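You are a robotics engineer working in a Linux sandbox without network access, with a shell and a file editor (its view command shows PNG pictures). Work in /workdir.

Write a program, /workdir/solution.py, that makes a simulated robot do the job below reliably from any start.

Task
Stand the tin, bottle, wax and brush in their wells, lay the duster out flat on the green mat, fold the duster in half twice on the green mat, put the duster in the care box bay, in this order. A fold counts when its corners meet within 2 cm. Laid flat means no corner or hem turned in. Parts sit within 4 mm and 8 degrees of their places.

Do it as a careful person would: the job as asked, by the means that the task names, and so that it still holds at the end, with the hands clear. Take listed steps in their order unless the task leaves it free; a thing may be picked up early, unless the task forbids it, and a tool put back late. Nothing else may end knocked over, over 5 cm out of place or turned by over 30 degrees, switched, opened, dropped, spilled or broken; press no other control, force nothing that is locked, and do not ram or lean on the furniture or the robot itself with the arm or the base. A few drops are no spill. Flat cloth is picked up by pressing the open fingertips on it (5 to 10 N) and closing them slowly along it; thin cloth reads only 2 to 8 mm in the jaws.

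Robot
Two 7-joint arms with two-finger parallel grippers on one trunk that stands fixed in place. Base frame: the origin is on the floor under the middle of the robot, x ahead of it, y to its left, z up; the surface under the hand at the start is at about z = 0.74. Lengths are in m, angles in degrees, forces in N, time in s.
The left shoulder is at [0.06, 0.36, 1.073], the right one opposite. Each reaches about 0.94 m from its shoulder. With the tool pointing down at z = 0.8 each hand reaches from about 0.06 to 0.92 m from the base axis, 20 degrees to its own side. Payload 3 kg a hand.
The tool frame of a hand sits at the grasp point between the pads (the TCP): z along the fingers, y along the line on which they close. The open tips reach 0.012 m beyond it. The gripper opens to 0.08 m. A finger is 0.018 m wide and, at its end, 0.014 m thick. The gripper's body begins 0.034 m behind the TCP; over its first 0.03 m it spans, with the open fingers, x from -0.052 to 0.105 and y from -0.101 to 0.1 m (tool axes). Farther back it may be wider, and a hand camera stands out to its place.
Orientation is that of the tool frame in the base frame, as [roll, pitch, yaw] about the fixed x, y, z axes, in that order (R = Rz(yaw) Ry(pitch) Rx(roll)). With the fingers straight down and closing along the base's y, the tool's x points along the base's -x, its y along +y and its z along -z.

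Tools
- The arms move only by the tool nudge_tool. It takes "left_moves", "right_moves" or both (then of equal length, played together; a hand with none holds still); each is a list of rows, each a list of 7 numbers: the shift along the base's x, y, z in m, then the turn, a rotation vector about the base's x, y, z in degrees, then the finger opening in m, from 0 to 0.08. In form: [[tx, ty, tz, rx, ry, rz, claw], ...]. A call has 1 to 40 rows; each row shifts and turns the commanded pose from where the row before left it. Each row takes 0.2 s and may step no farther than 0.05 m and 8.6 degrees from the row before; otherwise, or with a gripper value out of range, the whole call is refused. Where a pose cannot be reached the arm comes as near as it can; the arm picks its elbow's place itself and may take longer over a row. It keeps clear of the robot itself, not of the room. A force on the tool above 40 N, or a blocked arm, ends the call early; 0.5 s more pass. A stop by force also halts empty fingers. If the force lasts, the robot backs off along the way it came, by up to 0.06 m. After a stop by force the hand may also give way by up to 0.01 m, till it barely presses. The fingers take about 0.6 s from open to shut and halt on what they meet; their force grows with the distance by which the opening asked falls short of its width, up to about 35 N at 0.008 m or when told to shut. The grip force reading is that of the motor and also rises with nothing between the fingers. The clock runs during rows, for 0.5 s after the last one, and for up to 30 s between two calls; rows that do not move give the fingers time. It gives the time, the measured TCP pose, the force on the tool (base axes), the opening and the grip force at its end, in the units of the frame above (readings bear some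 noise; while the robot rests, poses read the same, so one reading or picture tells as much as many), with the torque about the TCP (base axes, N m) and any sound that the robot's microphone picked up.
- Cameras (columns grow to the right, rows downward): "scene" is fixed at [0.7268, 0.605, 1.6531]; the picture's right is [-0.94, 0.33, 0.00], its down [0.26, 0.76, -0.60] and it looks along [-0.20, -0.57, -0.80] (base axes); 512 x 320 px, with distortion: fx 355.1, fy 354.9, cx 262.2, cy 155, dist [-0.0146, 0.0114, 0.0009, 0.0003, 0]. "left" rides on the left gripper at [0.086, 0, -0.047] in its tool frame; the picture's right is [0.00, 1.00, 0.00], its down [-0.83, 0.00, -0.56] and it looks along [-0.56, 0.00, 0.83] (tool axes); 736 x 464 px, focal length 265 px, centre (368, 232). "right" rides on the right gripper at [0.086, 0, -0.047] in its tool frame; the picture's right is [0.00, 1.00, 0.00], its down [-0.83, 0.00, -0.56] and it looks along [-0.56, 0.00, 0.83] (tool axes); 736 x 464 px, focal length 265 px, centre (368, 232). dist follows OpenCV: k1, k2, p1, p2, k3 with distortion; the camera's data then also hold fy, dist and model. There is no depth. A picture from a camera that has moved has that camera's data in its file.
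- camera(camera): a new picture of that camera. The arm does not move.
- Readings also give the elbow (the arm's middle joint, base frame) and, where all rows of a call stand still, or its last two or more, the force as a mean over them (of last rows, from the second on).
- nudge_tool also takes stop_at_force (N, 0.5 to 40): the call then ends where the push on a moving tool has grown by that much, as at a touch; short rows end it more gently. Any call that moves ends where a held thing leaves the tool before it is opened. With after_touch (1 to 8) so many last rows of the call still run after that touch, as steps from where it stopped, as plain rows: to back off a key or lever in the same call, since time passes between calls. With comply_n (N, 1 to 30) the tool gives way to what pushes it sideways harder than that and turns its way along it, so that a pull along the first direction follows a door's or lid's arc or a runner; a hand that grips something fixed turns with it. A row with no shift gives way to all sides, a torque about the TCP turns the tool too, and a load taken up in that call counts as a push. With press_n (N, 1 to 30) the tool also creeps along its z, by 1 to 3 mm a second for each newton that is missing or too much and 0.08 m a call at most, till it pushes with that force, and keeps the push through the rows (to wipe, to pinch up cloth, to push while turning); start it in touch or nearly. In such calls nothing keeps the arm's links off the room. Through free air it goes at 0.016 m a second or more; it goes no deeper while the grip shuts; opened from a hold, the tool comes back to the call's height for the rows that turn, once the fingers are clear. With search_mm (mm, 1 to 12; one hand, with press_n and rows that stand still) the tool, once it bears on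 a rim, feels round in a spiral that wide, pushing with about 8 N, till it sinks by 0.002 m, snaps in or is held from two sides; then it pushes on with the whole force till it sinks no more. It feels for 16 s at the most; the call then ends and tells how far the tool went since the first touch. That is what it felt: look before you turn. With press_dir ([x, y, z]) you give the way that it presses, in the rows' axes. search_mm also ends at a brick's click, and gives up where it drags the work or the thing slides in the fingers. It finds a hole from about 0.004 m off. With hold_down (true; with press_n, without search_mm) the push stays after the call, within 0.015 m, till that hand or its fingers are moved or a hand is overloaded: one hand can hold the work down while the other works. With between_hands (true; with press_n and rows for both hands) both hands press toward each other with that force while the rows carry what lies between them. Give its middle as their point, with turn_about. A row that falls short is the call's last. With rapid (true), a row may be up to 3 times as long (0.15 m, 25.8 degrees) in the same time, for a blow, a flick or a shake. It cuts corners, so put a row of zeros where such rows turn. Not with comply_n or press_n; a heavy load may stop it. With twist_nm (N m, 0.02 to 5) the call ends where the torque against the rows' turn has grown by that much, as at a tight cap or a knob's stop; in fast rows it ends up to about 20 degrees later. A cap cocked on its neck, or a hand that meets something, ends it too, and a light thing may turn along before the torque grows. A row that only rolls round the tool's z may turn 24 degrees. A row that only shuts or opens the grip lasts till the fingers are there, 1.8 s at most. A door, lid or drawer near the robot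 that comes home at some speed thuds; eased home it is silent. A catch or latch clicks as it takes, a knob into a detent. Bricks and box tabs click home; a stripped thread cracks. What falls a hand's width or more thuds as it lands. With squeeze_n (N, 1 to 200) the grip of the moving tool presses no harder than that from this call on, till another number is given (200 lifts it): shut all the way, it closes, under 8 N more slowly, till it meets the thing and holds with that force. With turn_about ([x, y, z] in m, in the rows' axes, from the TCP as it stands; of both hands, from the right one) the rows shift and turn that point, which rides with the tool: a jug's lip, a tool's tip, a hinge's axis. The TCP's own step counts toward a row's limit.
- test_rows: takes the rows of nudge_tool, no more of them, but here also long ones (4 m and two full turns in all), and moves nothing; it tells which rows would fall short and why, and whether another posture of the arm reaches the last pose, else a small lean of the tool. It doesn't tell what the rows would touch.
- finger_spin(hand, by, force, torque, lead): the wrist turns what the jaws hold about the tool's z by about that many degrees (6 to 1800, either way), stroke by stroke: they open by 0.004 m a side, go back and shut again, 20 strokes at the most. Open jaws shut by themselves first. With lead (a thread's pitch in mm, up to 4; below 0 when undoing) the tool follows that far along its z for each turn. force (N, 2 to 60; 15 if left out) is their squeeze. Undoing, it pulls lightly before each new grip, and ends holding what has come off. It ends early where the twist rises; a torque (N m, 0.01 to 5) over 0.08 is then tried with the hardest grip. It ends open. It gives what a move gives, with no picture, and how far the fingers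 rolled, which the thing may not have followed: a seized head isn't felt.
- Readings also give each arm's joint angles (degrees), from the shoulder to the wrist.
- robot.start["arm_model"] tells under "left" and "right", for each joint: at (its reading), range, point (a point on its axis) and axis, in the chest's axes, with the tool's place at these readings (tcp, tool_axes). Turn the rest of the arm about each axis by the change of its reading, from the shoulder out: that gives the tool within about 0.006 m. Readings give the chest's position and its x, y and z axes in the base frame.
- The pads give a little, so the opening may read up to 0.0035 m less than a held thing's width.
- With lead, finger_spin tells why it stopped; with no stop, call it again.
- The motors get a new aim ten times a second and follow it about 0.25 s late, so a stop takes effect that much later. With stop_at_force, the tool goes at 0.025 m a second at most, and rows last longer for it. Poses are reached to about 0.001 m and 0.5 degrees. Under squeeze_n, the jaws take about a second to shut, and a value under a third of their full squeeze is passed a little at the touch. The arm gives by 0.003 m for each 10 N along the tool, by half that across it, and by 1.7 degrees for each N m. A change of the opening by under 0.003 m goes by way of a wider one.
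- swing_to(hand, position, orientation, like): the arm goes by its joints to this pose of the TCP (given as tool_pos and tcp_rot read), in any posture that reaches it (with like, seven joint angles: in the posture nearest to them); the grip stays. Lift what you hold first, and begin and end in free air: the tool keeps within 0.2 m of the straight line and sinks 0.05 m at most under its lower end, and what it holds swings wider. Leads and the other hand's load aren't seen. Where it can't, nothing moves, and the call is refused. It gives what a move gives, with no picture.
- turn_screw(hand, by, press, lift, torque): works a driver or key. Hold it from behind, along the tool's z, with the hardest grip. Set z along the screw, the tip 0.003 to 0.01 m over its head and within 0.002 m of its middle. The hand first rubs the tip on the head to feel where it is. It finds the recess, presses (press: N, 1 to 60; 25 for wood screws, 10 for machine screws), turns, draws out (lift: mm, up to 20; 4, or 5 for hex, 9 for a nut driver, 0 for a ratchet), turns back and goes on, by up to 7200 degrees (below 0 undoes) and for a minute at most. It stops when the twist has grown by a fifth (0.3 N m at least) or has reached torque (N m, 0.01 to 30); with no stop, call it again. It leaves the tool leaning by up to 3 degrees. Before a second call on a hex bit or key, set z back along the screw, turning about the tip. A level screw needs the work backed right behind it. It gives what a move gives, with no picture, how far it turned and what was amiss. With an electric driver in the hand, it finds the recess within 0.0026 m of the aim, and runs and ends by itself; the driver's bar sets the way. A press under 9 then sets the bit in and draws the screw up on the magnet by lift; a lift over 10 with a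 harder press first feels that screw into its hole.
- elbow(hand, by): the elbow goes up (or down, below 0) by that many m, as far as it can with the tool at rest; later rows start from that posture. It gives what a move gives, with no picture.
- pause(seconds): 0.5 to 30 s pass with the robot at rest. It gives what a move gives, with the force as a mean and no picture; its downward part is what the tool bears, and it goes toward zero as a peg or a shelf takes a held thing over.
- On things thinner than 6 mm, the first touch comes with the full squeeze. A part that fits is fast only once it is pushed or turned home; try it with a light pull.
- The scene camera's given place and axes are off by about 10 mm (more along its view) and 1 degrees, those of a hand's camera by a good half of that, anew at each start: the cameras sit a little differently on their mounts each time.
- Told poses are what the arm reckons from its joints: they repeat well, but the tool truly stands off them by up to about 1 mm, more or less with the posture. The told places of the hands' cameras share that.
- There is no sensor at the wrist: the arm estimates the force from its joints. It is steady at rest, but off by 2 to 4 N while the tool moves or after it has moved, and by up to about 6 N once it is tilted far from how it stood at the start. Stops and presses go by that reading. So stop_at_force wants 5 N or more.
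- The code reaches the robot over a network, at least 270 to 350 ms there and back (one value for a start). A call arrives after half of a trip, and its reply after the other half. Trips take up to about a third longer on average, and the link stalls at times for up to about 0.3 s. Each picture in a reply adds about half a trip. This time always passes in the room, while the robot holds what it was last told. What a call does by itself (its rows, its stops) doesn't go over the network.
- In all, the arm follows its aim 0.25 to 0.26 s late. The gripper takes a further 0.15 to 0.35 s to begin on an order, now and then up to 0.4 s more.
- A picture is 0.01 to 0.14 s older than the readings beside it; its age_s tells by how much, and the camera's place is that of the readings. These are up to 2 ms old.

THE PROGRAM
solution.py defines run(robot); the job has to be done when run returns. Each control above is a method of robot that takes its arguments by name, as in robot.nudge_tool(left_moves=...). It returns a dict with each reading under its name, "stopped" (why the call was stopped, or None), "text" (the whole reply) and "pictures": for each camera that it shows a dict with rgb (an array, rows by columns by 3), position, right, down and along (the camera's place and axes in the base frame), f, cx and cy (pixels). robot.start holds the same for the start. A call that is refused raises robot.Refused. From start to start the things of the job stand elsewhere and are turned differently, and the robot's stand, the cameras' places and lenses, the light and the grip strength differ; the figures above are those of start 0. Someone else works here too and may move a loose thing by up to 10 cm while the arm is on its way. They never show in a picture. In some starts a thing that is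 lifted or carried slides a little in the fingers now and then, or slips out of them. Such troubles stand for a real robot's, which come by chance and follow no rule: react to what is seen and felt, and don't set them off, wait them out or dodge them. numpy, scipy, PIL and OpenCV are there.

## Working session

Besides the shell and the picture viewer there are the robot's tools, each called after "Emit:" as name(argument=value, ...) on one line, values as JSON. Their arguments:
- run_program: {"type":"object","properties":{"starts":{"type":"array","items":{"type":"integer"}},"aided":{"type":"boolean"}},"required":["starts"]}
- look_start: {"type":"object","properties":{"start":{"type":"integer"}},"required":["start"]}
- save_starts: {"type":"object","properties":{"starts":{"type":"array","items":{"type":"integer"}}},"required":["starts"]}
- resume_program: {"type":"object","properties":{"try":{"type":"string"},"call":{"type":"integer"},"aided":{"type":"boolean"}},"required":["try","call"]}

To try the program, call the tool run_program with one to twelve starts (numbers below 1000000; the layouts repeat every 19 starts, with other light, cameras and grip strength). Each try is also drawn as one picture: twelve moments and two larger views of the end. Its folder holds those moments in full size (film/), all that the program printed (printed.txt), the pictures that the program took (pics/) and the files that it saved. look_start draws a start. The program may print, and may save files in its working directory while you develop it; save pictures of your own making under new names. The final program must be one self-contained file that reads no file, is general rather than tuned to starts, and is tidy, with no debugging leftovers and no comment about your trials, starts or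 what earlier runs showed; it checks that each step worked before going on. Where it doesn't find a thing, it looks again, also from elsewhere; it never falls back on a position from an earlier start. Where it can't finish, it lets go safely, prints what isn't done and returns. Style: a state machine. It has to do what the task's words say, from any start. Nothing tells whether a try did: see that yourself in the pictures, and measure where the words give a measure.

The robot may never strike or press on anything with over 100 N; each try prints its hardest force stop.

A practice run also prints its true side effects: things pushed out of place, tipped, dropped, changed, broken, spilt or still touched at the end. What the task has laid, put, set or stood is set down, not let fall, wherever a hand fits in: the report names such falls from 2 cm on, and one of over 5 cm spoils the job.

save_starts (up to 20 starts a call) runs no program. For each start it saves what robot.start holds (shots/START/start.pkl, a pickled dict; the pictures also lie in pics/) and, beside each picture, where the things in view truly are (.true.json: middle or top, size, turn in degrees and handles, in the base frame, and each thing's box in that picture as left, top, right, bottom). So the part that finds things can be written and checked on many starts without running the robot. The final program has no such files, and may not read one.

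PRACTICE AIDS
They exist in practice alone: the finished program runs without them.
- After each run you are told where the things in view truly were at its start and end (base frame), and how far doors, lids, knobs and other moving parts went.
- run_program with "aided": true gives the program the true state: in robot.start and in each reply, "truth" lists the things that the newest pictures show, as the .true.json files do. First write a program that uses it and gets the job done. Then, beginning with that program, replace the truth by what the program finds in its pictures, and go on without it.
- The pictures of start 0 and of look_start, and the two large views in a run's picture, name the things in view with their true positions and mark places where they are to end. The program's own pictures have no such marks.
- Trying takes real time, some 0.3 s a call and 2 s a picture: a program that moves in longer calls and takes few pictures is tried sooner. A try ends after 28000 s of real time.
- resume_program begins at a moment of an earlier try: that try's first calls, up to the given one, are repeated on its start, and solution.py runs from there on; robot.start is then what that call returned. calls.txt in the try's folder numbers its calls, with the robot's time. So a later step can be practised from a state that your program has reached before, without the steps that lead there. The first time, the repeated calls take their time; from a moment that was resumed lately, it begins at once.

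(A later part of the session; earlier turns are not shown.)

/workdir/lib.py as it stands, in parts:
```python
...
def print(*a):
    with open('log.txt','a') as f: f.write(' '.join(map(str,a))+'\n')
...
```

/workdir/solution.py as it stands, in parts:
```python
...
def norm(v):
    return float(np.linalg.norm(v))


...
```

Emit:
run_program(starts=[190,191,192,194,195,196,199,200,202,204,206,208], aided=false)

```text
start 190: the program ran to its end; ended at 653 s after 223 calls; force stops 0; side effects: none; picture: runs/081_start190/film.png
truly, at the start (base frame, m): dubbin tin middle [0.516, -0.059, 0.754], turned -47.0 degrees; oil bottle middle [0.491, 0.395, 0.779], turned 116.0 degrees; wax block middle [0.525, 0.259, 0.757], turned 28.0 degrees; horsehair brush middle [0.511, 0.152, 0.757], turned -6.0 degrees; duster middle [0.75, -0.063, 0.759], its own corners [[0.72, 0.035, 0.741], [0.735, -0.064, 0.741], [0.814, -0.114, 0.755], [0.663, -0.088, 0.741]], 23% lying open; green mat top [0.678, -0.08, 0.74], turned -90.0 degrees; care box bay top [0.691, 0.245, 0.746], turned -90.0 degrees; wooden care box middle [0.728, 0.245, 0.753], turned -90.0 degrees; pocket panel middle [0.768, -0.395, 0.759], turned -90.0 degrees
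truly, at the end (base frame, m): dubbin tin middle [0.828, 0.324, 0.76], turned -40.0 degrees; oil bottle middle [0.828, 0.261, 0.785], turned 121.0 degrees; wax block middle [0.83, 0.212, 0.763], turned 91.0 degrees; horsehair brush middle [0.83, 0.16, 0.763], turned 90.0 degrees; duster middle [0.682, 0.235, 0.751], its own corners [[0.621, 0.16, 0.758], [0.619, 0.157, 0.753], [0.623, 0.153, 0.75], [0.622, 0.157, 0.747]], 25% lying open; green mat top [0.678, -0.08, 0.74], turned -90.0 degrees; care box bay top [0.692, 0.244, 0.746], turned -90.0 degrees; order box right lid wing middle [0.589, 0.688, 0.741], turned to 0.0 degrees (shut 90.0, open 0.0); order box right back ear middle [0.58, 0.8, 0.741], turned to 0.0 degrees (shut 90.0, open 0.0); order box lid flap middle [0.698, 0.587, 0.741], turned to 0.0 degrees (shut 90.0, open 0.0); order box lid middle [0.698, 0.691, 0.741], turned to 0.0 degrees (shut 90.0, open 0.0)
truly, parts that move: order box right lid wing turns from 90 (shut) to 0 (open) degrees: 0 at the start, 0 to 0 on the way, 0 at the end; order box right back ear turns from 90 (shut) to 0 (open) degrees: 0 at the start, 0 to 0 on the way, 0 at the end; order box lid flap turns from 90 (shut) to 0 (open) degrees: 0 at the start, 0 to 0 on the way, 0 at the end; order box lid turns from 90 (shut) to 0 (open) degrees: 0 at the start, 0 to 0 on the way, 0 at the end; order box left lid wing turns from 90 (shut) to 0 (open) degrees: 0 at the start, 0 to 0 on the way, 0 at the end
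The job is done.

start 191: the program ran to its end; ended at 690 s after 241 calls; force stops 0; side effects: none; picture: runs/081_start191/film.png
truly, at the start (base frame, m): dubbin tin middle [0.475, 0.015, 0.754], turned 110.0 degrees; oil bottle middle [0.415, 0.154, 0.779], turned 110.0 degrees; wax block middle [0.477, 0.118, 0.757], turned 51.0 degrees; horsehair brush middle [0.538, 0.363, 0.757], turned -93.0 degrees; duster middle [0.644, -0.105, 0.757], its own corners [[0.561, -0.01, 0.742], [0.638, -0.084, 0.741], [0.776, -0.12, 0.741], [0.579, -0.137, 0.741]], 28% lying open; green mat top [0.628, -0.13, 0.74], turned -90.0 degrees; care box bay top [0.641, 0.195, 0.746], turned -90.0 degrees; wooden care box middle [0.678, 0.195, 0.753], turned -90.0 degrees; order box lid flap middle [0.648, 0.537, 0.741], turned to 0.0 degrees (shut 90.0, open 0.0); pocket panel middle [0.718, -0.445, 0.759], turned -90.0 degrees; flap panel middle [0.808, -0.445, 0.759], turned -90.0 degrees; order box right lid wing middle [0.539, 0.638, 0.741], turned to 0.0 degrees (shut 90.0, open 0.0); order box lid middle [0.648, 0.641, 0.741], turned to 0.0 degrees (shut 90.0, open 0.0); ring tab middle [0.913, -0.367, 0.759], turned -90.0 degrees; panel rest middle [0.823, -0.445, 0.748], turned -90.0 degrees
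truly, at the end (base frame, m): dubbin tin middle [0.778, 0.274, 0.76], turned 107.0 degrees; oil bottle middle [0.776, 0.211, 0.785], turned 107.0 degrees; wax block middle [0.777, 0.161, 0.763], turned 90.0 degrees; horsehair brush middle [0.776, 0.11, 0.763], turned -90.0 degrees; duster middle [0.638, 0.194, 0.752], its own corners [[0.562, 0.132, 0.758], [0.56, 0.134, 0.747], [0.559, 0.132, 0.752], [0.564, 0.129, 0.755]], 24% lying open; green mat top [0.628, -0.13, 0.74], turned -90.0 degrees; care box bay top [0.64, 0.195, 0.746], turned -90.0 degrees; order box right lid wing middle [0.539, 0.638, 0.741], turned to 0.0 degrees (shut 90.0, open 0.0); order box right back ear middle [0.53, 0.75, 0.741], turned to 0.0 degrees (shut 90.0, open 0.0); order box lid flap middle [0.648, 0.537, 0.741], turned to 0.0 degrees (shut 90.0, open 0.0); order box lid middle [0.648, 0.641, 0.741], turned to 0.0 degrees (shut 90.0, open 0.0); order box back wall middle [0.648, 0.749, 0.741], turned to -0.0 degrees (shut 90.0, open 0.0); order box right side middle [0.53, 0.861, 0.741], turned to 0.0 degrees (shut 90.0, open 0.0); pocket panel middle [0.718, -0.445, 0.759], turned -90.0 degrees
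truly, parts that move: order box lid flap turns from 90 (shut) to 0 (open) degrees: 0 at the start, 0 to 0 on the way, 0 at the end; order box right lid wing turns from 90 (shut) to 0 (open) degrees: 0 at the start, 0 to 0 on the way, 0 at the end; order box lid turns from 90 (shut) to 0 (open) degrees: 0 at the start, 0 to 0 on the way, 0 at the end; order box back wall turns from 90 (shut) to 0 (open) degrees: -0 at the start, -0 to -0 on the way, -0 at the end; order box left lid wing turns from 90 (shut) to 0 (open) degrees: 0 at the start, 0 to 0 on the way, 0 at the end; order box right back ear turns from 90 (shut) to 0 (open) degrees: 0 at the start, 0 to 0 on the way, 0 at the end; order box left back ear turns from 90 (shut) to 0 (open) degrees: 0 at the start, 0 to 0 on the way, 0 at the end; order box right side turns from 90 (shut) to 0 (open) degrees: 0 at the start, 0 to 0 on the way, 0 at the end
Setback: stopped in row 18 (left hand): the held thing left the tool; the commanded pose is now the measured one
Setback: stopped in row 7 (left hand): the held thing left the tool; the commanded pose is now the measured one
The job is done.

start 192: the program ran to its end; ended at 746 s after 271 calls; force stops 0; side effects: none; picture: runs/081_start192/film.png
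truly, at the start (base frame, m): dubbin tin middle [0.391, 0.13, 0.754], turned 131.0 degrees; oil bottle middle [0.426, 0.237, 0.779], turned -109.0 degrees; wax block middle [0.51, -0.164, 0.757], turned -140.0 degrees; horsehair brush middle [0.411, 0.017, 0.757], turned 117.0 degrees; duster middle [0.588, -0.202, 0.761], its own corners [[0.581, -0.094, 0.741], [0.581, -0.187, 0.741], [0.673, -0.309, 0.747], [0.543, -0.158, 0.75]], 19% lying open; green mat top [0.578, -0.23, 0.74], turned -90.0 degrees; care box bay top [0.591, 0.095, 0.746], turned -90.0 degrees; wooden care box middle [0.628, 0.095, 0.753], turned -90.0 degrees; order box lid flap middle [0.598, 0.437, 0.741], turned to 0.0 degrees (shut 90.0, open 0.0); pocket panel middle [0.668, -0.545, 0.759], turned -90.0 degrees; order box right lid wing middle [0.489, 0.538, 0.741], turned to 0.0 degrees (shut 90.0, open 0.0); order box lid middle [0.598, 0.541, 0.741], turned to 0.0 degrees (shut 90.0, open 0.0)
truly, at the end (base frame, m): dubbin tin middle [0.763, 0.279, 0.76], turned 142.0 degrees; oil bottle middle [0.765, 0.216, 0.785], turned -104.0 degrees; wax block middle [0.766, 0.165, 0.763], turned -89.0 degrees; horsehair brush middle [0.764, 0.114, 0.763], turned 91.0 degrees; duster middle [0.625, 0.187, 0.751], its own corners [[0.564, 0.112, 0.761], [0.563, 0.108, 0.747], [0.564, 0.107, 0.748], [0.566, 0.107, 0.751]], 25% lying open; green mat top [0.578, -0.23, 0.74], turned -90.0 degrees; care box bay top [0.627, 0.196, 0.746], turned -89.0 degrees; order box right lid wing middle [0.489, 0.538, 0.741], turned to 0.0 degrees (shut 90.0, open 0.0); order box right back ear middle [0.48, 0.65, 0.741], turned to 0.0 degrees (shut 90.0, open 0.0); order box right side middle [0.48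, 0.761, 0.741], turned to 0.0 degrees (shut 90.0, open 0.0); order box lid middle [0.598, 0.541, 0.741], turned to 0.0 degrees (shut 90.0, open 0.0); order box back wall middle [0.598, 0.649, 0.741], turned to -0.0 degrees (shut 90.0, open 0.0); order box lid flap middle [0.598, 0.437, 0.741], turned to 0.0 degrees (shut 90.0, open 0.0); pocket panel middle [0.668, -0.545, 0.759], turned -90.0 degrees; order box middle [0.598, 0.761, 0.741], turned 180.0 degrees; order box right front ear middle [0.48, 0.873, 0.741], turned to -0.0 degrees (shut 90.0, open 0.0)
truly, parts that move: order box lid flap turns from 90 (shut) to 0 (open) degrees: 0 at the start, 0 to 0 on the way, 0 at the end; order box right lid wing turns from 90 (shut) to 0 (open) degrees: 0 at the start, 0 to 0 on the way, 0 at the end; order box lid turns from 90 (shut) to 0 (open) degrees: 0 at the start, 0 to 0 on the way, 0 at the end; order box right back ear turns from 90 (shut) to 0 (open) degrees: 0 at the start, 0 to 0 on the way, 0 at the end; order box right side turns from 90 (shut) to 0 (open) degrees: 0 at the start, 0 to 0 on the way, 0 at the end; order box back wall turns from 90 (shut) to 0 (open) degrees: -0 at the start, -0 to -0 on the way, -0 at the end; order box right front ear turns from 90 (shut) to 0 (open) degrees: -0 at the start, -0 to -0 on the way, -0 at the end; order box left lid wing turns from 90 (shut) to 0 (open) degrees: 0 at the start, 0 to 0 on the way, 0 at the end
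Setback: the box is not where it was
Setback: the brush is not in sight
Setback: stopped in row 8 (left hand): the held thing left the tool; the commanded pose is now the measured one
Setback: the fingers did not take up the cloth
The job is done.

start 194: the program ran to its end; ended at 672 s after 230 calls; force stops 0; side effects: none; picture: runs/081_start194/film.png
truly, at the start (base frame, m): dubbin tin middle [0.39, 0.327, 0.754], turned -102.0 degrees; oil bottle middle [0.54, 0.419, 0.779], turned -92.0 degrees; wax block middle [0.44, 0.245, 0.757], turned 98.0 degrees; horsehair brush middle [0.589, 0.079, 0.757], turned -108.0 degrees; duster middle [0.55, -0.101, 0.761], its own corners [[0.49, -0.003, 0.741], [0.542, -0.099, 0.741], [0.671, -0.155, 0.748], [0.484, -0.101, 0.741]], 22% lying open; green mat top [0.578, -0.08, 0.74], turned -90.0 degrees; care box bay top [0.591, 0.245, 0.746], turned -90.0 degrees; wooden care box middle [0.628, 0.245, 0.753], turned -90.0 degrees; pocket panel middle [0.668, -0.395, 0.759], turned -90.0 degrees; order box lid flap middle [0.598, 0.587, 0.741], turned to 0.0 degrees (shut 90.0, open 0.0); flap panel middle [0.758, -0.395, 0.759], turned -90.0 degrees; ring tab middle [0.863, -0.317, 0.759], turned -90.0 degrees; panel rest middle [0.773, -0.395, 0.748], turned -90.0 degrees
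truly, at the end (base frame, m): dubbin tin middle [0.729, 0.326, 0.76], turned -100.0 degrees; oil bottle middle [0.728, 0.262, 0.785], turned -94.0 degrees; wax block middle [0.727, 0.211, 0.763], turned 90.0 degrees; horsehair brush middle [0.728, 0.159, 0.763], turned -90.0 degrees; duster middle [0.591, 0.237, 0.753], its own corners [[0.527, 0.159, 0.747], [0.528, 0.163, 0.749], [0.527, 0.159, 0.756], [0.533, 0.17, 0.768]], 23% lying open; green mat top [0.578, -0.08, 0.74], turned -90.0 degrees; care box bay top [0.591, 0.245, 0.746], turned -90.0 degrees; order box right lid wing middle [0.489, 0.688, 0.741], turned to 0.0 degrees (shut 90.0, open 0.0); order box lid flap middle [0.598, 0.587, 0.741], turned to 0.0 degrees (shut 90.0, open 0.0); order box lid middle [0.598, 0.691, 0.741], turned to 0.0 degrees (shut 90.0, open 0.0); pocket panel middle [0.668, -0.395, 0.759], turned -90.0 degrees; order box left lid wing middle [0.707, 0.688, 0.741], turned to 0.0 degrees (shut 90.0, open 0.0); small satchel middle [0.75, -0.65, 0.77], turned -90.0 degrees
truly, parts that move: order box lid flap turns from 90 (shut) to 0 (open) degrees: 0 at the start, 0 to 0 on the way, 0 at the end; order box right lid wing turns from 90 (shut) to 0 (open) degrees: 0 at the start, 0 to 0 on the way, 0 at the end; order box lid turns from 90 (shut) to 0 (open) degrees: 0 at the start, 0 to 0 on the way, 0 at the end; order box back wall turns from 90 (shut) to 0 (open) degrees: -0 at the start, -0 to -0 on the way, -0 at the end; order box left lid wing turns from 90 (shut) to 0 (open) degrees: 0 at the start, 0 to 0 on the way, 0 at the end
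The job is done.

start 195: the program ran to its end; ended at 1538 s after 504 calls; force stops 0; side effects: none; picture: runs/081_start195/film.png
truly, at the start (base frame, m): dubbin tin middle [0.53, 0.37, 0.754], turned -20.0 degrees; oil bottle middle [0.655, 0.374, 0.779], turned 52.0 degrees; wax block middle [0.611, -0.049, 0.757], turned -94.0 degrees; horsehair brush middle [0.499, 0.119, 0.757], turned 158.0 degrees; duster middle [0.729, -0.167, 0.761], its own corners [[0.71, -0.055, 0.744], [0.734, -0.153, 0.741], [0.825, -0.261, 0.741], [0.676, -0.123, 0.77]], 19% lying open; green mat top [0.678, -0.13, 0.74], turned -90.0 degrees; care box bay top [0.691, 0.195, 0.746], turned -90.0 degrees; wooden care box middle [0.728, 0.195, 0.753], turned -90.0 degrees; order box lid flap middle [0.698, 0.538, 0.741], turned to 0.0 degrees (shut 90.0, open 0.0)
truly, at the end (base frame, m): dubbin tin middle [0.834, 0.27, 0.76], turned -14.0 degrees; oil bottle middle [0.83, 0.207, 0.785], turned 45.0 degrees; wax block middle [0.831, 0.157, 0.763], turned -92.0 degrees; horsehair brush middle [0.828, 0.105, 0.763], turned 89.0 degrees; duster middle [0.699, 0.183, 0.754], its own corners [[0.632, 0.111, 0.759], [0.631, 0.114, 0.759], [0.632, 0.111, 0.747], [0.631, 0.114, 0.755]], 24% lying open; green mat top [0.678, -0.13, 0.74], turned -90.0 degrees; care box bay top [0.695, 0.192, 0.746], turned -91.0 degrees; order box right lid wing middle [0.589, 0.638, 0.741], turned to 0.0 degrees (shut 90.0, open 0.0); order box lid flap middle [0.698, 0.538, 0.741], turned to 0.0 degrees (shut 90.0, open 0.0); order box lid middle [0.698, 0.641, 0.741], turned to 0.0 degrees (shut 90.0, open 0.0)
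truly, parts that move: order box lid flap turns from 90 (shut) to 0 (open) degrees: 0 at the start, 0 to 0 on the way, 0 at the end; order box right lid wing turns from 90 (shut) to 0 (open) degrees: 0 at the start, 0 to 0 on the way, 0 at the end; order box right back ear turns from 90 (shut) to 0 (open) degrees: 0 at the start, 0 to 0 on the way, 0 at the end; order box lid turns from 90 (shut) to 0 (open) degrees: 0 at the start, 0 to 0 on the way, 0 at the end; order box right side turns from 90 (shut) to 0 (open) degrees: 0 at the start, 0 to 0 on the way, 0 at the end; order box back wall turns from 90 (shut) to 0 (open) degrees: -0 at the start, -0 to -0 on the way, -0 at the end; order box left lid wing turns from 90 (shut) to 0 (open) degrees: 0 at the start, 0 to 0 on the way, 0 at the end
Setback: the hand met something over the tin
Setback: stopped in row 13 (left hand): the held thing left the tool; the commanded pose is now the measured one
Setback: stopped in row 8 (left hand): the held thing left the tool; the commanded pose is now the measured one
Setback: stopped in row 8 (left hand): the held thing left the tool; the commanded pose is now the measured one
The job is done.

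start 196: the program ran to its end; ended at 663 s after 235 calls; force stops 0; side effects: none; picture: runs/081_start196/film.png
truly, at the start (base frame, m): dubbin tin middle [0.37, 0.273, 0.754], turned 39.0 degrees; oil bottle middle [0.447, 0.363, 0.779], turned -109.0 degrees; wax block middle [0.354, -0.01, 0.757], turned 84.0 degrees; horsehair brush middle [0.398, 0.113, 0.757], turned -167.0 degrees; duster middle [0.55, -0.121, 0.76], its own corners [[0.522, -0.017, 0.741], [0.542, -0.124, 0.741], [0.656, -0.205, 0.755], [0.465, -0.116, 0.741]], 26% lying open; green mat top [0.528, -0.13, 0.74], turned -90.0 degrees; care box bay top [0.541, 0.195, 0.746], turned -90.0 degrees; wooden care box middle [0.578, 0.195, 0.753], turned -90.0 degrees; pocket panel middle [0.618, -0.445, 0.759], turned -90.0 degrees; flap panel middle [0.708, -0.445, 0.759], turned -90.0 degrees; ring tab middle [0.813, -0.367, 0.759], turned -90.0 degrees; panel rest middle [0.723, -0.445, 0.748], turned -90.0 degrees; order box lid flap middle [0.548, 0.537, 0.741], turned to 0.0 degrees (shut 90.0, open 0.0); cat badge middle [0.81, -0.445, 0.759], turned -90.0 degrees
truly, at the end (base frame, m): dubbin tin middle [0.678, 0.277, 0.76], turned 34.0 degrees; oil bottle middle [0.677, 0.214, 0.785], turned -106.0 degrees; wax block middle [0.676, 0.162, 0.763], turned 90.0 degrees; horsehair brush middle [0.678, 0.111, 0.763], turned -90.0 degrees; duster middle [0.534, 0.186, 0.752], its own corners [[0.471, 0.111, 0.758], [0.474, 0.109, 0.747], [0.473, 0.106, 0.749], [0.473, 0.108, 0.753]], 24% lying open; green mat top [0.528, -0.13, 0.74], turned -90.0 degrees; care box bay top [0.541, 0.196, 0.746], turned -90.0 degrees; order box right lid wing middle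 [0.439, 0.638, 0.741], turned to 0.0 degrees (shut 90.0, open 0.0); order box lid flap middle [0.548, 0.537, 0.741], turned to 0.0 degrees (shut 90.0, open 0.0); order box lid middle [0.548, 0.641, 0.741], turned to 0.0 degrees (shut 90.0, open 0.0); order box right back ear middle [0.43, 0.75, 0.741], turned to 0.0 degrees (shut 90.0, open 0.0); order box back wall middle [0.548, 0.749, 0.741], turned to -0.0 degrees (shut 90.0, open 0.0); pocket panel middle [0.618, -0.445, 0.759], turned -90.0 degrees; order box left lid wing middle [0.657, 0.638, 0.741], turned to 0.0 degrees (shut 90.0, open 0.0); order box right side middle [0.43, 0.861, 0.741], turned to 0.0 degrees (shut 90.0, open 0.0); small satchel middle [0.7, -0.7, 0.77], turned -90.0 degrees
truly, parts that move: order box lid flap turns from 90 (shut) to 0 (open) degrees: 0 at the start, 0 to 0 on the way, 0 at the end; order box right lid wing turns from 90 (shut) to 0 (open) degrees: 0 at the start, 0 to 0 on the way, 0 at the end; order box lid turns from 90 (shut) to 0 (open) degrees: 0 at the start, 0 to 0 on the way, 0 at the end; order box back wall turns from 90 (shut) to 0 (open) degrees: -0 at the start, -0 to -0 on the way, -0 at the end; order box left lid wing turns from 90 (shut) to 0 (open) degrees: 0 at the start, 0 to 0 on the way, 0 at the end; order box left back ear turns from 90 (shut) to 0 (open) degrees: 0 at the start, 0 to 0 on the way, 0 at the end; order box right back ear turns from 90 (shut) to 0 (open) degrees: 0 at the start, 0 to 0 on the way, 0 at the end; order box right side turns from 90 (shut) to 0 (open) degrees: 0 at the start, 0 to 0 on the way, 0 at the end
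Setback: the hand met something over the brush
The job is done.

start 199: the program ran to its end; ended at 1094 s after 363 calls; force stops 0; side effects: none; picture: runs/081_start199/film.png
truly, at the start (base frame, m): dubbin tin middle [0.49, 0.147, 0.754], turned -65.0 degrees; oil bottle middle [0.472, 0.238, 0.779], turned -149.0 degrees; wax block middle [0.578, 0.203, 0.757], turned 14.0 degrees; horsehair brush middle [0.536, -0.051, 0.757], turned -78.0 degrees; duster middle [0.676, -0.336, 0.756], its own corners [[0.683, -0.201, 0.745], [0.684, -0.308, 0.741], [0.772, -0.44, 0.741], [0.565, -0.34, 0.741]], 33% lying open; green mat top [0.678, -0.28, 0.74], turned -90.0 degrees; care box bay top [0.691, 0.045, 0.746], turned -90.0 degrees; order box lid flap middle [0.698, 0.387, 0.741], turned to 0.0 degrees (shut 90.0, open 0.0); wooden care box middle [0.728, 0.045, 0.753], turned -90.0 degrees; order box right lid wing middle [0.589, 0.488, 0.741], turned to 0.0 degrees (shut 90.0, open 0.0); order box lid middle [0.698, 0.491, 0.741], turned to 0.0 degrees (shut 90.0, open 0.0); order box left lid wing middle [0.807, 0.487, 0.741], turned to 0.0 degrees (shut 90.0, open 0.0)
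truly, at the end (base frame, m): dubbin tin middle [0.832, 0.127, 0.76], turned -85.0 degrees; oil bottle middle [0.832, 0.063, 0.785], turned -136.0 degrees; wax block middle [0.831, 0.013, 0.763], turned -90.0 degrees; horsehair brush middle [0.833, -0.037, 0.763], turned -90.0 degrees; duster middle [0.687, 0.042, 0.752], its own corners [[0.619, -0.022, 0.763], [0.618, -0.029, 0.752], [0.617, -0.03, 0.748], [0.615, -0.028, 0.747]], 24% lying open; green mat top [0.678, -0.28, 0.74], turned -90.0 degrees; care box bay top [0.695, 0.049, 0.746], turned -90.0 degrees; order box right back ear middle [0.58, 0.6, 0.741], turned to 0.0 degrees (shut 90.0, open 0.0); order box right lid wing middle [0.589, 0.488, 0.741], turned to 0.0 degrees (shut 90.0, open 0.0); order box right side middle [0.58, 0.711, 0.741], turned to 0.0 degrees (shut 90.0, open 0.0); order box back wall middle [0.698, 0.599, 0.741], turned to -0.0 degrees (shut 90.0, open 0.0); order box right front ear middle [0.58, 0.823, 0.741], turned to -0.0 degrees (shut 90.0, open 0.0); order box lid middle [0.698, 0.491, 0.741], turned to 0.0 degrees (shut 90.0, open 0.0); order box middle [0.698, 0.711, 0.741], turned 180.0 degrees
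truly, parts that move: order box lid flap turns from 90 (shut) to 0 (open) degrees: 0 at the start, 0 to 0 on the way, 0 at the end; order box right lid wing turns from 90 (shut) to 0 (open) degrees: 0 at the start, 0 to 0 on the way, 0 at the end; order box lid turns from 90 (shut) to 0 (open) degrees: 0 at the start, 0 to 0 on the way, 0 at the end; order box left lid wing turns from 90 (shut) to 0 (open) degrees: 0 at the start, 0 to 0 on the way, 0 at the end; order box right back ear turns from 90 (shut) to 0 (open) degrees: 0 at the start, 0 to 0 on the way, 0 at the end; order box right side turns from 90 (shut) to 0 (open) degrees: 0 at the start, 0 to 0 on the way, 0 at the end; order box back wall turns from 90 (shut) to 0 (open) degrees: -0 at the start, -0 to -0 on the way, -0 at the end; order box right front ear turns from 90 (shut) to 0 (open) degrees: -0 at the start, -0 to -0 on the way, -0 at the end
The job is done.

start 200: the program ran to its end; ended at 633 s after 217 calls; force stops 0; side effects: none; picture: runs/081_start200/film.png
truly, at the start (base frame, m): dubbin tin middle [0.609, 0.21, 0.754], turned 82.0 degrees; oil bottle middle [0.536, 0.047, 0.779], turned -109.0 degrees; wax block middle [0.552, -0.011, 0.757], turned 105.0 degrees; horsehair brush middle [0.666, -0.189, 0.757], turned -180.0 degrees; duster middle [0.721, -0.299, 0.761], its own corners [[0.653, -0.223, 0.744], [0.714, -0.289, 0.741], [0.836, -0.356, 0.746], [0.659, -0.288, 0.741]], 24% lying open; green mat top [0.728, -0.28, 0.74], turned -90.0 degrees; care box bay top [0.741, 0.045, 0.746], turned -90.0 degrees; wooden care box middle [0.778, 0.045, 0.753], turned -90.0 degrees; order box lid flap middle [0.748, 0.388, 0.741], turned to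 0.0 degrees (shut 90.0, open 0.0); order box right lid wing middle [0.639, 0.488, 0.741], turned to 0.0 degrees (shut 90.0, open 0.0); order box lid middle [0.748, 0.491, 0.741], turned to 0.0 degrees (shut 90.0, open 0.0)
truly, at the end (base frame, m): dubbin tin middle [0.877, 0.126, 0.76], turned 73.0 degrees; oil bottle middle [0.878, 0.062, 0.785], turned -116.0 degrees; wax block middle [0.877, 0.011, 0.763], turned 90.0 degrees; horsehair brush middle [0.878, -0.041, 0.763], turned -90.0 degrees; duster middle [0.749, 0.045, 0.752], its own corners [[0.676, -0.02, 0.761], [0.68, -0.023, 0.747], [0.68, -0.025, 0.752], [0.676, -0.026, 0.753]], 25% lying open; green mat top [0.728, -0.28, 0.74], turned -90.0 degrees; care box bay top [0.741, 0.045, 0.746], turned -90.0 degrees; order box right back ear middle [0.63, 0.6, 0.741], turned to 0.0 degrees (shut 90.0, open 0.0); order box right lid wing middle [0.639, 0.488, 0.741], turned to 0.0 degrees (shut 90.0, open 0.0); order box right side middle [0.63, 0.711, 0.741], turned to 0.0 degrees (shut 90.0, open 0.0); order box right front ear middle [0.63, 0.823, 0.741], turned to -0.0 degrees (shut 90.0, open 0.0); order box back wall middle [0.748, 0.599, 0.741], turned to -0.0 degrees (shut 90.0, open 0.0)
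truly, parts that move: order box lid flap turns from 90 (shut) to 0 (open) degrees: 0 at the start, 0 to 0 on the way, 0 at the end; order box right lid wing turns from 90 (shut) to 0 (open) degrees: 0 at the start, 0 to 0 on the way, 0 at the end; order box lid turns from 90 (shut) to 0 (open) degrees: 0 at the start, 0 to 0 on the way, 0 at the end; order box right back ear turns from 90 (shut) to 0 (open) degrees: 0 at the start, 0 to 0 on the way, 0 at the end; order box right side turns from 90 (shut) to 0 (open) degrees: 0 at the start, 0 to 0 on the way, 0 at the end; order box right front ear turns from 90 (shut) to 0 (open) degrees: -0 at the start, -0 to -0 on the way, -0 at the end; order box back wall turns from 90 (shut) to 0 (open) degrees: -0 at the start, -0 to -0 on the way, -0 at the end; order box left lid wing turns from 90 (shut) to 0 (open) degrees: 0 at the start, 0 to 0 on the way, 0 at the end
The job is done.

start 202: the program ran to its end; ended at 701 s after 248 calls; force stops 0; side effects: none; picture: runs/081_start202/film.png
truly, at the start (base frame, m): dubbin tin middle [0.479, 0.256, 0.754], turned -147.0 degrees; oil bottle middle [0.433, 0.134, 0.779], turned 16.0 degrees; wax block middle [0.491, 0.123, 0.757], turned 145.0 degrees; horsehair brush middle [0.565, -0.031, 0.757], turned -8.0 degrees; duster middle [0.645, -0.151, 0.76], its own corners [[0.632, -0.042, 0.741], [0.654, -0.131, 0.741], [0.739, -0.244, 0.747], [0.575, -0.118, 0.741]], 22% lying open; green mat top [0.628, -0.13, 0.74], turned -90.0 degrees; care box bay top [0.641, 0.195, 0.746], turned -90.0 degrees; wooden care box middle [0.678, 0.195, 0.753], turned -90.0 degrees; pocket panel middle [0.718, -0.445, 0.759], turned -90.0 degrees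; order box lid flap middle [0.648, 0.537, 0.741], turned to 0.0 degrees (shut 90.0, open 0.0)
truly, at the end (base frame, m): dubbin tin middle [0.778, 0.274, 0.76], turned -156.0 degrees; oil bottle middle [0.778, 0.211, 0.785], turned 11.0 degrees; wax block middle [0.78, 0.16, 0.763], turned 90.0 degrees; horsehair brush middle [0.779, 0.11, 0.763], turned 90.0 degrees; duster middle [0.634, 0.19, 0.753], its own corners [[0.568, 0.116, 0.762], [0.568, 0.112, 0.757], [0.569, 0.116, 0.75], [0.569, 0.12, 0.747]], 25% lying open; green mat top [0.628, -0.13, 0.74], turned -90.0 degrees; care box bay top [0.642, 0.195, 0.746], turned -90.0 degrees; order box right lid wing middle [0.539, 0.638, 0.741], turned to 0.0 degrees (shut 90.0, open 0.0); order box right back ear middle [0.53, 0.75, 0.741], turned to 0.0 degrees (shut 90.0, open 0.0); order box lid flap middle [0.648, 0.537, 0.741], turned to 0.0 degrees (shut 90.0, open 0.0); order box lid middle [0.648, 0.641, 0.741], turned to 0.0 degrees (shut 90.0, open 0.0); order box back wall middle [0.648, 0.749, 0.741], turned to -0.0 degrees (shut 90.0, open 0.0); pocket panel middle [0.718, -0.445, 0.759], turned -90.0 degrees
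truly, parts that move: order box lid flap turns from 90 (shut) to 0 (open) degrees: 0 at the start, 0 to 0 on the way, 0 at the end; order box right lid wing turns from 90 (shut) to 0 (open) degrees: 0 at the start, 0 to 0 on the way, 0 at the end; order box right back ear turns from 90 (shut) to 0 (open) degrees: 0 at the start, 0 to 0 on the way, 0 at the end; order box lid turns from 90 (shut) to 0 (open) degrees: 0 at the start, 0 to 0 on the way, 0 at the end; order box back wall turns from 90 (shut) to 0 (open) degrees: -0 at the start, -0 to -0 on the way, -0 at the end; order box right side turns from 90 (shut) to 0 (open) degrees: 0 at the start, 0 to 0 on the way, 0 at the end
Setback: the fingers did not take up the cloth
The job is done.

start 204: the program ran to its end; ended at 1037 s after 355 calls; force stops 0; side effects: none; picture: runs/081_start204/film.png
truly, at the start (base frame, m): dubbin tin middle [0.573, 0.184, 0.754], turned -171.0 degrees; oil bottle middle [0.716, 0.011, 0.779], turned -123.0 degrees; wax block middle [0.608, -0.015, 0.757], turned 136.0 degrees; horsehair brush middle [0.562, 0.104, 0.757], turned 153.0 degrees; duster middle [0.757, -0.147, 0.765], its own corners [[0.695, -0.063, 0.741], [0.755, -0.146, 0.741], [0.881, -0.18, 0.748], [0.701, -0.137, 0.741]], 18% lying open; green mat top [0.728, -0.13, 0.74], turned -90.0 degrees; care box bay top [0.741, 0.195, 0.746], turned -90.0 degrees; wooden care box middle [0.778, 0.195, 0.753], turned -90.0 degrees
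truly, at the end (base frame, m): dubbin tin middle [0.879, 0.274, 0.76], turned -178.0 degrees; oil bottle middle [0.877, 0.213, 0.785], turned -117.0 degrees; wax block middle [0.879, 0.162, 0.763], turned 90.0 degrees; horsehair brush middle [0.879, 0.109, 0.763], turned 90.0 degrees; duster middle [0.733, 0.193, 0.752], its own corners [[0.661, 0.123, 0.748], [0.659, 0.126, 0.747], [0.665, 0.127, 0.765], [0.661, 0.122, 0.75]], 26% lying open; green mat top [0.728, -0.13, 0.74], turned -90.0 degrees; care box bay top [0.741, 0.195, 0.746], turned -90.0 degrees; order box right lid wing middle [0.639, 0.638, 0.741], turned to 0.0 degrees (shut 90.0, open 0.0); order box lid flap middle [0.748, 0.538, 0.741], turned to 0.0 degrees (shut 90.0, open 0.0); order box lid middle [0.748, 0.641, 0.741], turned to 0.0 degrees (shut 90.0, open 0.0)
truly, parts that move: order box right lid wing turns from 90 (shut) to 0 (open) degrees: 0 at the start, 0 to 0 on the way, 0 at the end; order box right back ear turns from 90 (shut) to 0 (open) degrees: 0 at the start, 0 to 0 on the way, 0 at the end; order box lid flap turns from 90 (shut) to 0 (open) degrees: 0 at the start, 0 to 0 on the way, 0 at the end; order box left lid wing turns from 90 (shut) to 0 (open) degrees: 0 at the start, 0 to 0 on the way, 0 at the end; order box lid turns from 90 (shut) to 0 (open) degrees: 0 at the start, 0 to 0 on the way, 0 at the end
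The job is done.

start 206: the program ran to its end; ended at 779 s after 257 calls; force stops 0; side effects: none; picture: runs/081_start206/film.png
truly, at the start (base frame, m): dubbin tin middle [0.524, 0.155, 0.754], turned -172.0 degrees; oil bottle middle [0.522, 0.254, 0.779], turned -57.0 degrees; wax block middle [0.509, -0.002, 0.757], turned 143.0 degrees; horsehair brush middle [0.535, -0.196, 0.757], turned 7.0 degrees; duster middle [0.695, -0.283, 0.759], its own corners [[0.69, -0.174, 0.742], [0.703, -0.276, 0.741], [0.78, -0.371, 0.741], [0.642, -0.239, 0.764]], 19% lying open; green mat top [0.678, -0.23, 0.74], turned -90.0 degrees; care box bay top [0.691, 0.095, 0.746], turned -90.0 degrees; wooden care box middle [0.728, 0.095, 0.753], turned -90.0 degrees; order box lid flap middle [0.698, 0.437, 0.741], turned to 0.0 degrees (shut 90.0, open 0.0); order box right lid wing middle [0.589, 0.538, 0.741], turned to 0.0 degrees (shut 90.0, open 0.0); order box lid middle [0.698, 0.541, 0.741], turned to 0.0 degrees (shut 90.0, open 0.0)
truly, at the end (base frame, m): dubbin tin middle [0.829, 0.173, 0.76], turned -174.0 degrees; oil bottle middle [0.829, 0.111, 0.785], turned -54.0 degrees; wax block middle [0.83, 0.06, 0.763], turned 89.0 degrees; horsehair brush middle [0.83, 0.008, 0.763], turned 90.0 degrees; duster middle [0.681, 0.088, 0.751], its own corners [[0.616, 0.018, 0.763], [0.612, 0.014, 0.75], [0.611, 0.015, 0.749], [0.61, 0.017, 0.747]], 26% lying open; green mat top [0.678, -0.23, 0.74], turned -90.0 degrees; care box bay top [0.692, 0.095, 0.746], turned -90.0 degrees; order box right back ear middle [0.58, 0.65, 0.741], turned to 0.0 degrees (shut 90.0, open 0.0); order box right lid wing middle [0.589, 0.538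, 0.741], turned to 0.0 degrees (shut 90.0, open 0.0); order box right side middle [0.58, 0.761, 0.741], turned to 0.0 degrees (shut 90.0, open 0.0); order box lid middle [0.698, 0.541, 0.741], turned to 0.0 degrees (shut 90.0, open 0.0); order box back wall middle [0.698, 0.649, 0.741], turned to -0.0 degrees (shut 90.0, open 0.0); order box lid flap middle [0.698, 0.437, 0.741], turned to 0.0 degrees (shut 90.0, open 0.0); order box right front ear middle [0.58, 0.873, 0.741], turned to -0.0 degrees (shut 90.0, open 0.0); order box middle [0.698, 0.761, 0.741], turned 180.0 degrees
truly, parts that move: order box lid flap turns from 90 (shut) to 0 (open) degrees: 0 at the start, 0 to 0 on the way, 0 at the end; order box right lid wing turns from 90 (shut) to 0 (open) degrees: 0 at the start, 0 to 0 on the way, 0 at the end; order box lid turns from 90 (shut) to 0 (open) degrees: 0 at the start, 0 to 0 on the way, 0 at the end; order box right back ear turns from 90 (shut) to 0 (open) degrees: 0 at the start, 0 to 0 on the way, 0 at the end; order box right side turns from 90 (shut) to 0 (open) degrees: 0 at the start, 0 to 0 on the way, 0 at the end; order box back wall turns from 90 (shut) to 0 (open) degrees: -0 at the start, -0 to -0 on the way, -0 at the end; order box right front ear turns from 90 (shut) to 0 (open) degrees: -0 at the start, -0 to -0 on the way, -0 at the end; order box left lid wing turns from 90 (shut) to 0 (open) degrees: 0 at the start, 0 to 0 on the way, 0 at the end
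Setback: the wax is not in sight
Setback: the wax is not in sight
Setback: the brush is not where it was
The job is done.

start 208: the program ran to its end; ended at 672 s after 237 calls; force stops 1, the hardest at 40 N; side effects: none; picture: runs/081_start208/film.png
truly, at the start (base frame, m): dubbin tin middle [0.381, 0.186, 0.754], turned -91.0 degrees; oil bottle middle [0.344, 0.274, 0.779], turned 67.0 degrees; wax block middle [0.43, -0.072, 0.757], turned 48.0 degrees; horsehair brush middle [0.374, 0.097, 0.757], turned 97.0 degrees; duster middle [0.551, -0.223, 0.758], its own corners [[0.548, -0.11, 0.741], [0.565, -0.207, 0.741], [0.641, -0.331, 0.741], [0.472, -0.206, 0.741]], 27% lying open; green mat top [0.528, -0.18, 0.74], turned -90.0 degrees; care box bay top [0.541, 0.145, 0.746], turned -90.0 degrees; wooden care box middle [0.578, 0.145, 0.753], turned -90.0 degrees; order box lid flap middle [0.548, 0.487, 0.741], turned to 0.0 degrees (shut 90.0, open 0.0); pocket panel middle [0.618, -0.495, 0.759], turned -90.0 degrees; order box lid middle [0.548, 0.591, 0.741], turned to 0.0 degrees (shut 90.0, open 0.0); order box left lid wing middle [0.657, 0.588, 0.741], turned to 0.0 degrees (shut 90.0, open 0.0); order box right lid wing middle [0.439, 0.588, 0.741], turned to 0.0 degrees (shut 90.0, open 0.0); flap panel middle [0.708, -0.495, 0.759], turned -90.0 degrees; panel rest middle [0.723, -0.495, 0.748], turned -90.0 degrees; ring tab middle [0.813, -0.417, 0.759], turned -90.0 degrees
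truly, at the end (base frame, m): dubbin tin middle [0.677, 0.225, 0.76], turned -107.0 degrees; oil bottle middle [0.679, 0.163, 0.785], turned 69.0 degrees; wax block middle [0.679, 0.11, 0.763], turned 90.0 degrees; horsehair brush middle [0.679, 0.059, 0.763], turned 90.0 degrees; duster middle [0.531, 0.141, 0.751], its own corners [[0.455, 0.077, 0.758], [0.46, 0.074, 0.747], [0.461, 0.069, 0.753], [0.458, 0.073, 0.756]], 25% lying open; green mat top [0.528, -0.18, 0.74], turned -90.0 degrees; care box bay top [0.541, 0.145, 0.746], turned -90.0 degrees; order box right lid wing middle [0.439, 0.588, 0.741], turned to 0.0 degrees (shut 90.0, open 0.0); order box right back ear middle [0.43, 0.7, 0.741], turned to 0.0 degrees (shut 90.0, open 0.0); order box lid middle [0.548, 0.591, 0.741], turned to 0.0 degrees (shut 90.0, open 0.0); order box lid flap middle [0.548, 0.487, 0.741], turned to 0.0 degrees (shut 90.0, open 0.0); order box back wall middle [0.548, 0.699, 0.741], turned to -0.0 degrees (shut 90.0, open 0.0); pocket panel middle [0.618, -0.495, 0.759], turned -90.0 degrees; order box right side middle [0.43, 0.811, 0.741], turned to 0.0 degrees (shut 90.0, open 0.0); order box left lid wing middle [0.657, 0.588, 0.741], turned to 0.0 degrees (shut 90.0, open 0.0); order box middle [0.548, 0.811, 0.741], turned 180.0 degrees
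truly, parts that move: order box lid flap turns from 90 (shut) to 0 (open) degrees: 0 at the start, 0 to 0 on the way, 0 at the end; order box lid turns from 90 (shut) to 0 (open) degrees: 0 at the start, 0 to 0 on the way, 0 at the end; order box left lid wing turns from 90 (shut) to 0 (open) degrees: 0 at the start, 0 to 0 on the way, 0 at the end; order box right lid wing turns from 90 (shut) to 0 (open) degrees: 0 at the start, 0 to 0 on the way, 0 at the end; order box back wall turns from 90 (shut) to 0 (open) degrees: -0 at the start, -0 to -0 on the way, -0 at the end; order box right side turns from 90 (shut) to 0 (open) degrees: 0 at the start, 0 to 0 on the way, 0 at the end; order box left back ear turns from 90 (shut) to 0 (open) degrees: 0 at the start, 0 to 0 on the way, 0 at the end; order box right front ear turns from 90 (shut) to 0 (open) degrees: -0 at the start, -0 to -0 on the way, -0 at the end
Setback: the wax is not in sight
Setback: stopped in row 13 (right hand): the force on the tool passed its limit at 40 N (the readings are from after the stop); the commanded pose is now the measured one
The job is done.
```

```bash
cd /workdir; cp solution.py src/final_v1.py; cmp solution.py runs/081_start190/solution.py; cat > ev81.py <<'E'
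import numpy as np
R={190:([[0.621,0.16,0.758],[0.619,0.157,0.753],[0.623,0.153,0.75],[0.622,0.157,0.747]],(0.692,0.244,-90),[(0.828,0.324),(0.828,0.261),(0.83,0.212),(0.83,0.16)]),
191:([[0.562,0.132,0.758],[0.56,0.134,0.747],[0.559,0.132,0.752],[0.564,0.129,0.755]],(0.64,0.195,-90),[(0.778,0.274),(0.776,0.211),(0.777,0.161),(0.776,0.11)]),
192:([[0.564,0.112,0.761],[0.563,0.108,0.747],[0.564,0.107,0.748],[0.566,0.107,0.751]],(0.627,0.196,-89),[(0.763,0.279),(0.765,0.216),(0.766,0.165),(0.764,0.114)]),
194:([[0.527,0.159,0.747],[0.528,0.163,0.749],[0.527,0.159,0.756],[0.533,0.17,0.768]],(0.591,0.245,-90),[(0.729,0.326),(0.728,0.262),(0.727,0.211),(0.728,0.159)]),
195:([[0.632,0.111,0.759],[0.631,0.114,0.759],[0.632,0.111,0.747],[0.631,0.114,0.755]],(0.695,0.192,-91),[(0.834,0.27),(0.83,0.207),(0.831,0.157),(0.828,0.105)]),
196:([[0.471,0.111,0.758],[0.474,0.109,0.747],[0.473,0.106,0.749],[0.473,0.108,0.753]],(0.541,0.196,-90),[(0.678,0.277),(0.677,0.214),(0.676,0.162),(0.678,0.111)]),
199:([[0.619,-0.022,0.763],[0.618,-0.029,0.752],[0.617,-0.03,0.748],[0.615,-0.028,0.747]],(0.695,0.049,-90),[(0.832,0.127),(0.832,0.063),(0.831,0.013),(0.833,-0.037)]),
200:([[0.676,-0.02,0.761],[0.68,-0.023,0.747],[0.68,-0.025,0.752],[0.676,-0.026,0.753]],(0.741,0.045,-90),[(0.877,0.126),(0.878,0.062),(0.877,0.011),(0.878,-0.041)]),
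202:([[0.568,0.116,0.762],[0.568,0.112,0.757],[0.569,0.116,0.75],[0.569,0.12,0.747]],(0.642,0.195,-90),[(0.778,0.274),(0.778,0.211),(0.78,0.16),(0.779,0.11)]),
204:([[0.661,0.123,0.748],[0.659,0.126,0.747],[0.665,0.127,0.765],[0.661,0.122,0.75]],(0.741,0.195,-90),[(0.879,0.274),(0.877,0.213),(0.879,0.162),(0.879,0.109)]),
206:([[0.616,0.018,0.763],[0.612,0.014,0.75],[0.611,0.015,0.749],[0.61,0.017,0.747]],(0.692,0.095,-90),[(0.829,0.173),(0.829,0.111),(0.83,0.06),(0.83,0.008)]),
208:([[0.455,0.077,0.758],[0.46,0.074,0.747],[0.461,0.069,0.753],[0.458,0.073,0.756]],(0.541,0.145,-90),[(0.677,0.225),(0.679,0.163),(0.679,0.11),(0.679,0.059)])}
def ev(R):
  for s,(c,(bx,by,a),P) in R.items():
    c=np.array(c)*1e3; D=c[:,None]-c; t=np.radians(a+90); M=np.array([[np.cos(t),-np.sin(t)],[np.sin(t),np.cos(t)]])
    W=[np.array([bx,by])+M@(0.1375,y) for y in (0.0805,0.017,-0.034,-0.0851)]
    print(s,'corners 3D %.0f xy %.0f'%(np.linalg.norm(D,axis=2).max(),np.linalg.norm(D[...,:2],axis=2).max()),'parts off',[round(float(np.linalg.norm(w-p))*1e3,1) for w,p in zip(W,P)])
if __name__=='__main__': ev(R)
E
python3 ev81.py; ls runs/081_start190; ls runs/081_start190/pics | head -8; ls runs/081_start190/pics/*.png | wc -l; cat dv.py | head -30; cat crop.py
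```

```text
190 corners 3D 11 xy 7 parts off [1.6, 1.5, 2.1, 1.2]
191 corners 3D 11 xy 6 parts off [1.6, 1.8, 0.5, 1.5]
192 corners 3D 15 xy 5 parts off [0.1, 1.0, 1.1, 2.1]
194 corners 3D 24 xy 13 parts off [0.7, 0.5, 1.5, 1.0]
195 corners 3D 12 xy 3 parts off [0.1, 2.8, 1.7, 3.0]
196 corners 3D 12 xy 5 parts off [0.7, 1.8, 2.5, 0.5]
199 corners 3D 18 xy 8 parts off [2.5, 3.0, 2.5, 1.0]
200 corners 3D 15 xy 6 parts off [1.6, 0.5, 1.5, 1.0]
202 corners 3D 16 xy 8 parts off [2.1, 1.8, 1.1, 0.5]
204 corners 3D 19 xy 6 parts off [1.6, 1.8, 1.1, 1.0]
206 corners 3D 17 xy 6 parts off [2.5, 1.1, 1.1, 2.0]
208 corners 3D 12 xy 10 parts off [1.6, 1.1, 1.1, 1.0]
calls.txt
film
film.png
pics
printed.txt
solution.py
000_left.json
000_left.png
000_right.json
000_right.png
000_scene.json
000_scene.png
004_right.json
004_right.png
47
# dev helpers: exec the source modules, load saved pictures
import json,glob,pickle,os,sys,cv2,numpy as np
def use(*names,g=None):
    g=g if g is not None else sys._getframe(1).f_globals
    for n in names: exec(compile(open(f'/workdir/src/{n}.py').read(),f'/workdir/src/{n}.py','exec'),g)
def pic(path):
    c=json.load(open(path[:-4]+'.json')); c['rgb']=cv2.imread(path)[:,:,::-1].copy(); return c
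def files(d): return [x for x in sorted(glob.glob(d+'/pics/*.png')) if 'scene' not in x]
def sheet(ims,cols,path='v/m.png'):
    ims=list(ims); h=max(i.shape[0] for i in ims); w=max(i.shape[1] for i in ims)
    ims=[cv2.copyMakeBorder(i,0,h-i.shape[0],0,w-i.shape[1],0) for i in ims]
    while len(ims)%cols: ims.append(np.zeros_like(ims[0]))
    cv2.imwrite(path,np.vstack([np.hstack(ims[i:i+cols]) for i in range(0,len(ims),cols)])[:,:,::-1])
def load_run(d,g):
    """calibrated views of a run: dict file number -> (view, following log lines)"""
    import re
    fs=files(d); jaw={'left':0.08,'right':0.08}; info={}; cur=None
    for l in open(d+'/log.txt'):
        m=re.match(r'#\d+ t=\S+ r=\S+ (\w+) .* w (\S+) q',l)
        if m: jaw[m[1]]=float(m[2]); cur=None
        m=re.search(r'pic .*?(\d+_(\w+)\.png)',l)
        if m and m[2]!='scene': cur=m[1]; info[cur]=[jaw[m[2]],'']
        elif cur: info[cur][1]+=l
    cache=d+'/cal.pkl'
    S={h:[g['View'](pic(f),0.08) for f in fs if h in os.path.basename(f)][:3] for h in ('left','right')} if not os.path.exists(cache) else None
    if S:
        al=S['left']+S['right']; mat,box,E,q=g['calibrate'](S,g['find_mat'](al)[1],g['find_box'](al)[1])
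        pickle.dump((tuple(mat),tuple(box),E,{h:S[h][2].cast for h in S}),open(cache,'wb'))
    mat,box,E,C=pickle.load(open(cache,'rb'))
    def view(name):
# crop.py cols size run:num ... : crops round the duster, enlarged
from dv import *
cols=int(sys.argv[1]); S=int(sys.argv[2]); ims=[]
for a in sys.argv[3:]:
    r,sel=a.split('='); d='runs/'+r
    for n in sel.split(','):
        f=glob.glob(f'{d}/pics/{int(n):03d}_*.png')[0]; im=cv2.imread(f)[:,:,::-1].astype(float)
        b=(im[...,2]>1.15*im[...,1])&(im[...,2]>1.3*im[...,0])&(im[...,2]>50)
        k,lab,st,_=cv2.connectedComponentsWithStats(b.astype(np.uint8)); x,y,w,h,_=st[1+np.argmax(st[1:,4])]
        m=max(w,h)//2+10; cx,cy=x+w//2,y+h//2
        c=cv2.getRectSubPix(im.astype(np.uint8),(int(2*m),int(2*m)),(float(cx),float(cy)))
        c=cv2.resize(c,(S,S),interpolation=cv2.INTER_CUBIC); c=np.clip((c.astype(float)-20)*1.5,0,255).astype(np.uint8)
        cv2.putText(c,f'{r[:3]}/{r[9:]} {n}',(4,14),0,0.45,(255,255,0),1,cv2.LINE_AA); ims.append(c)
sheet(ims,cols)
```

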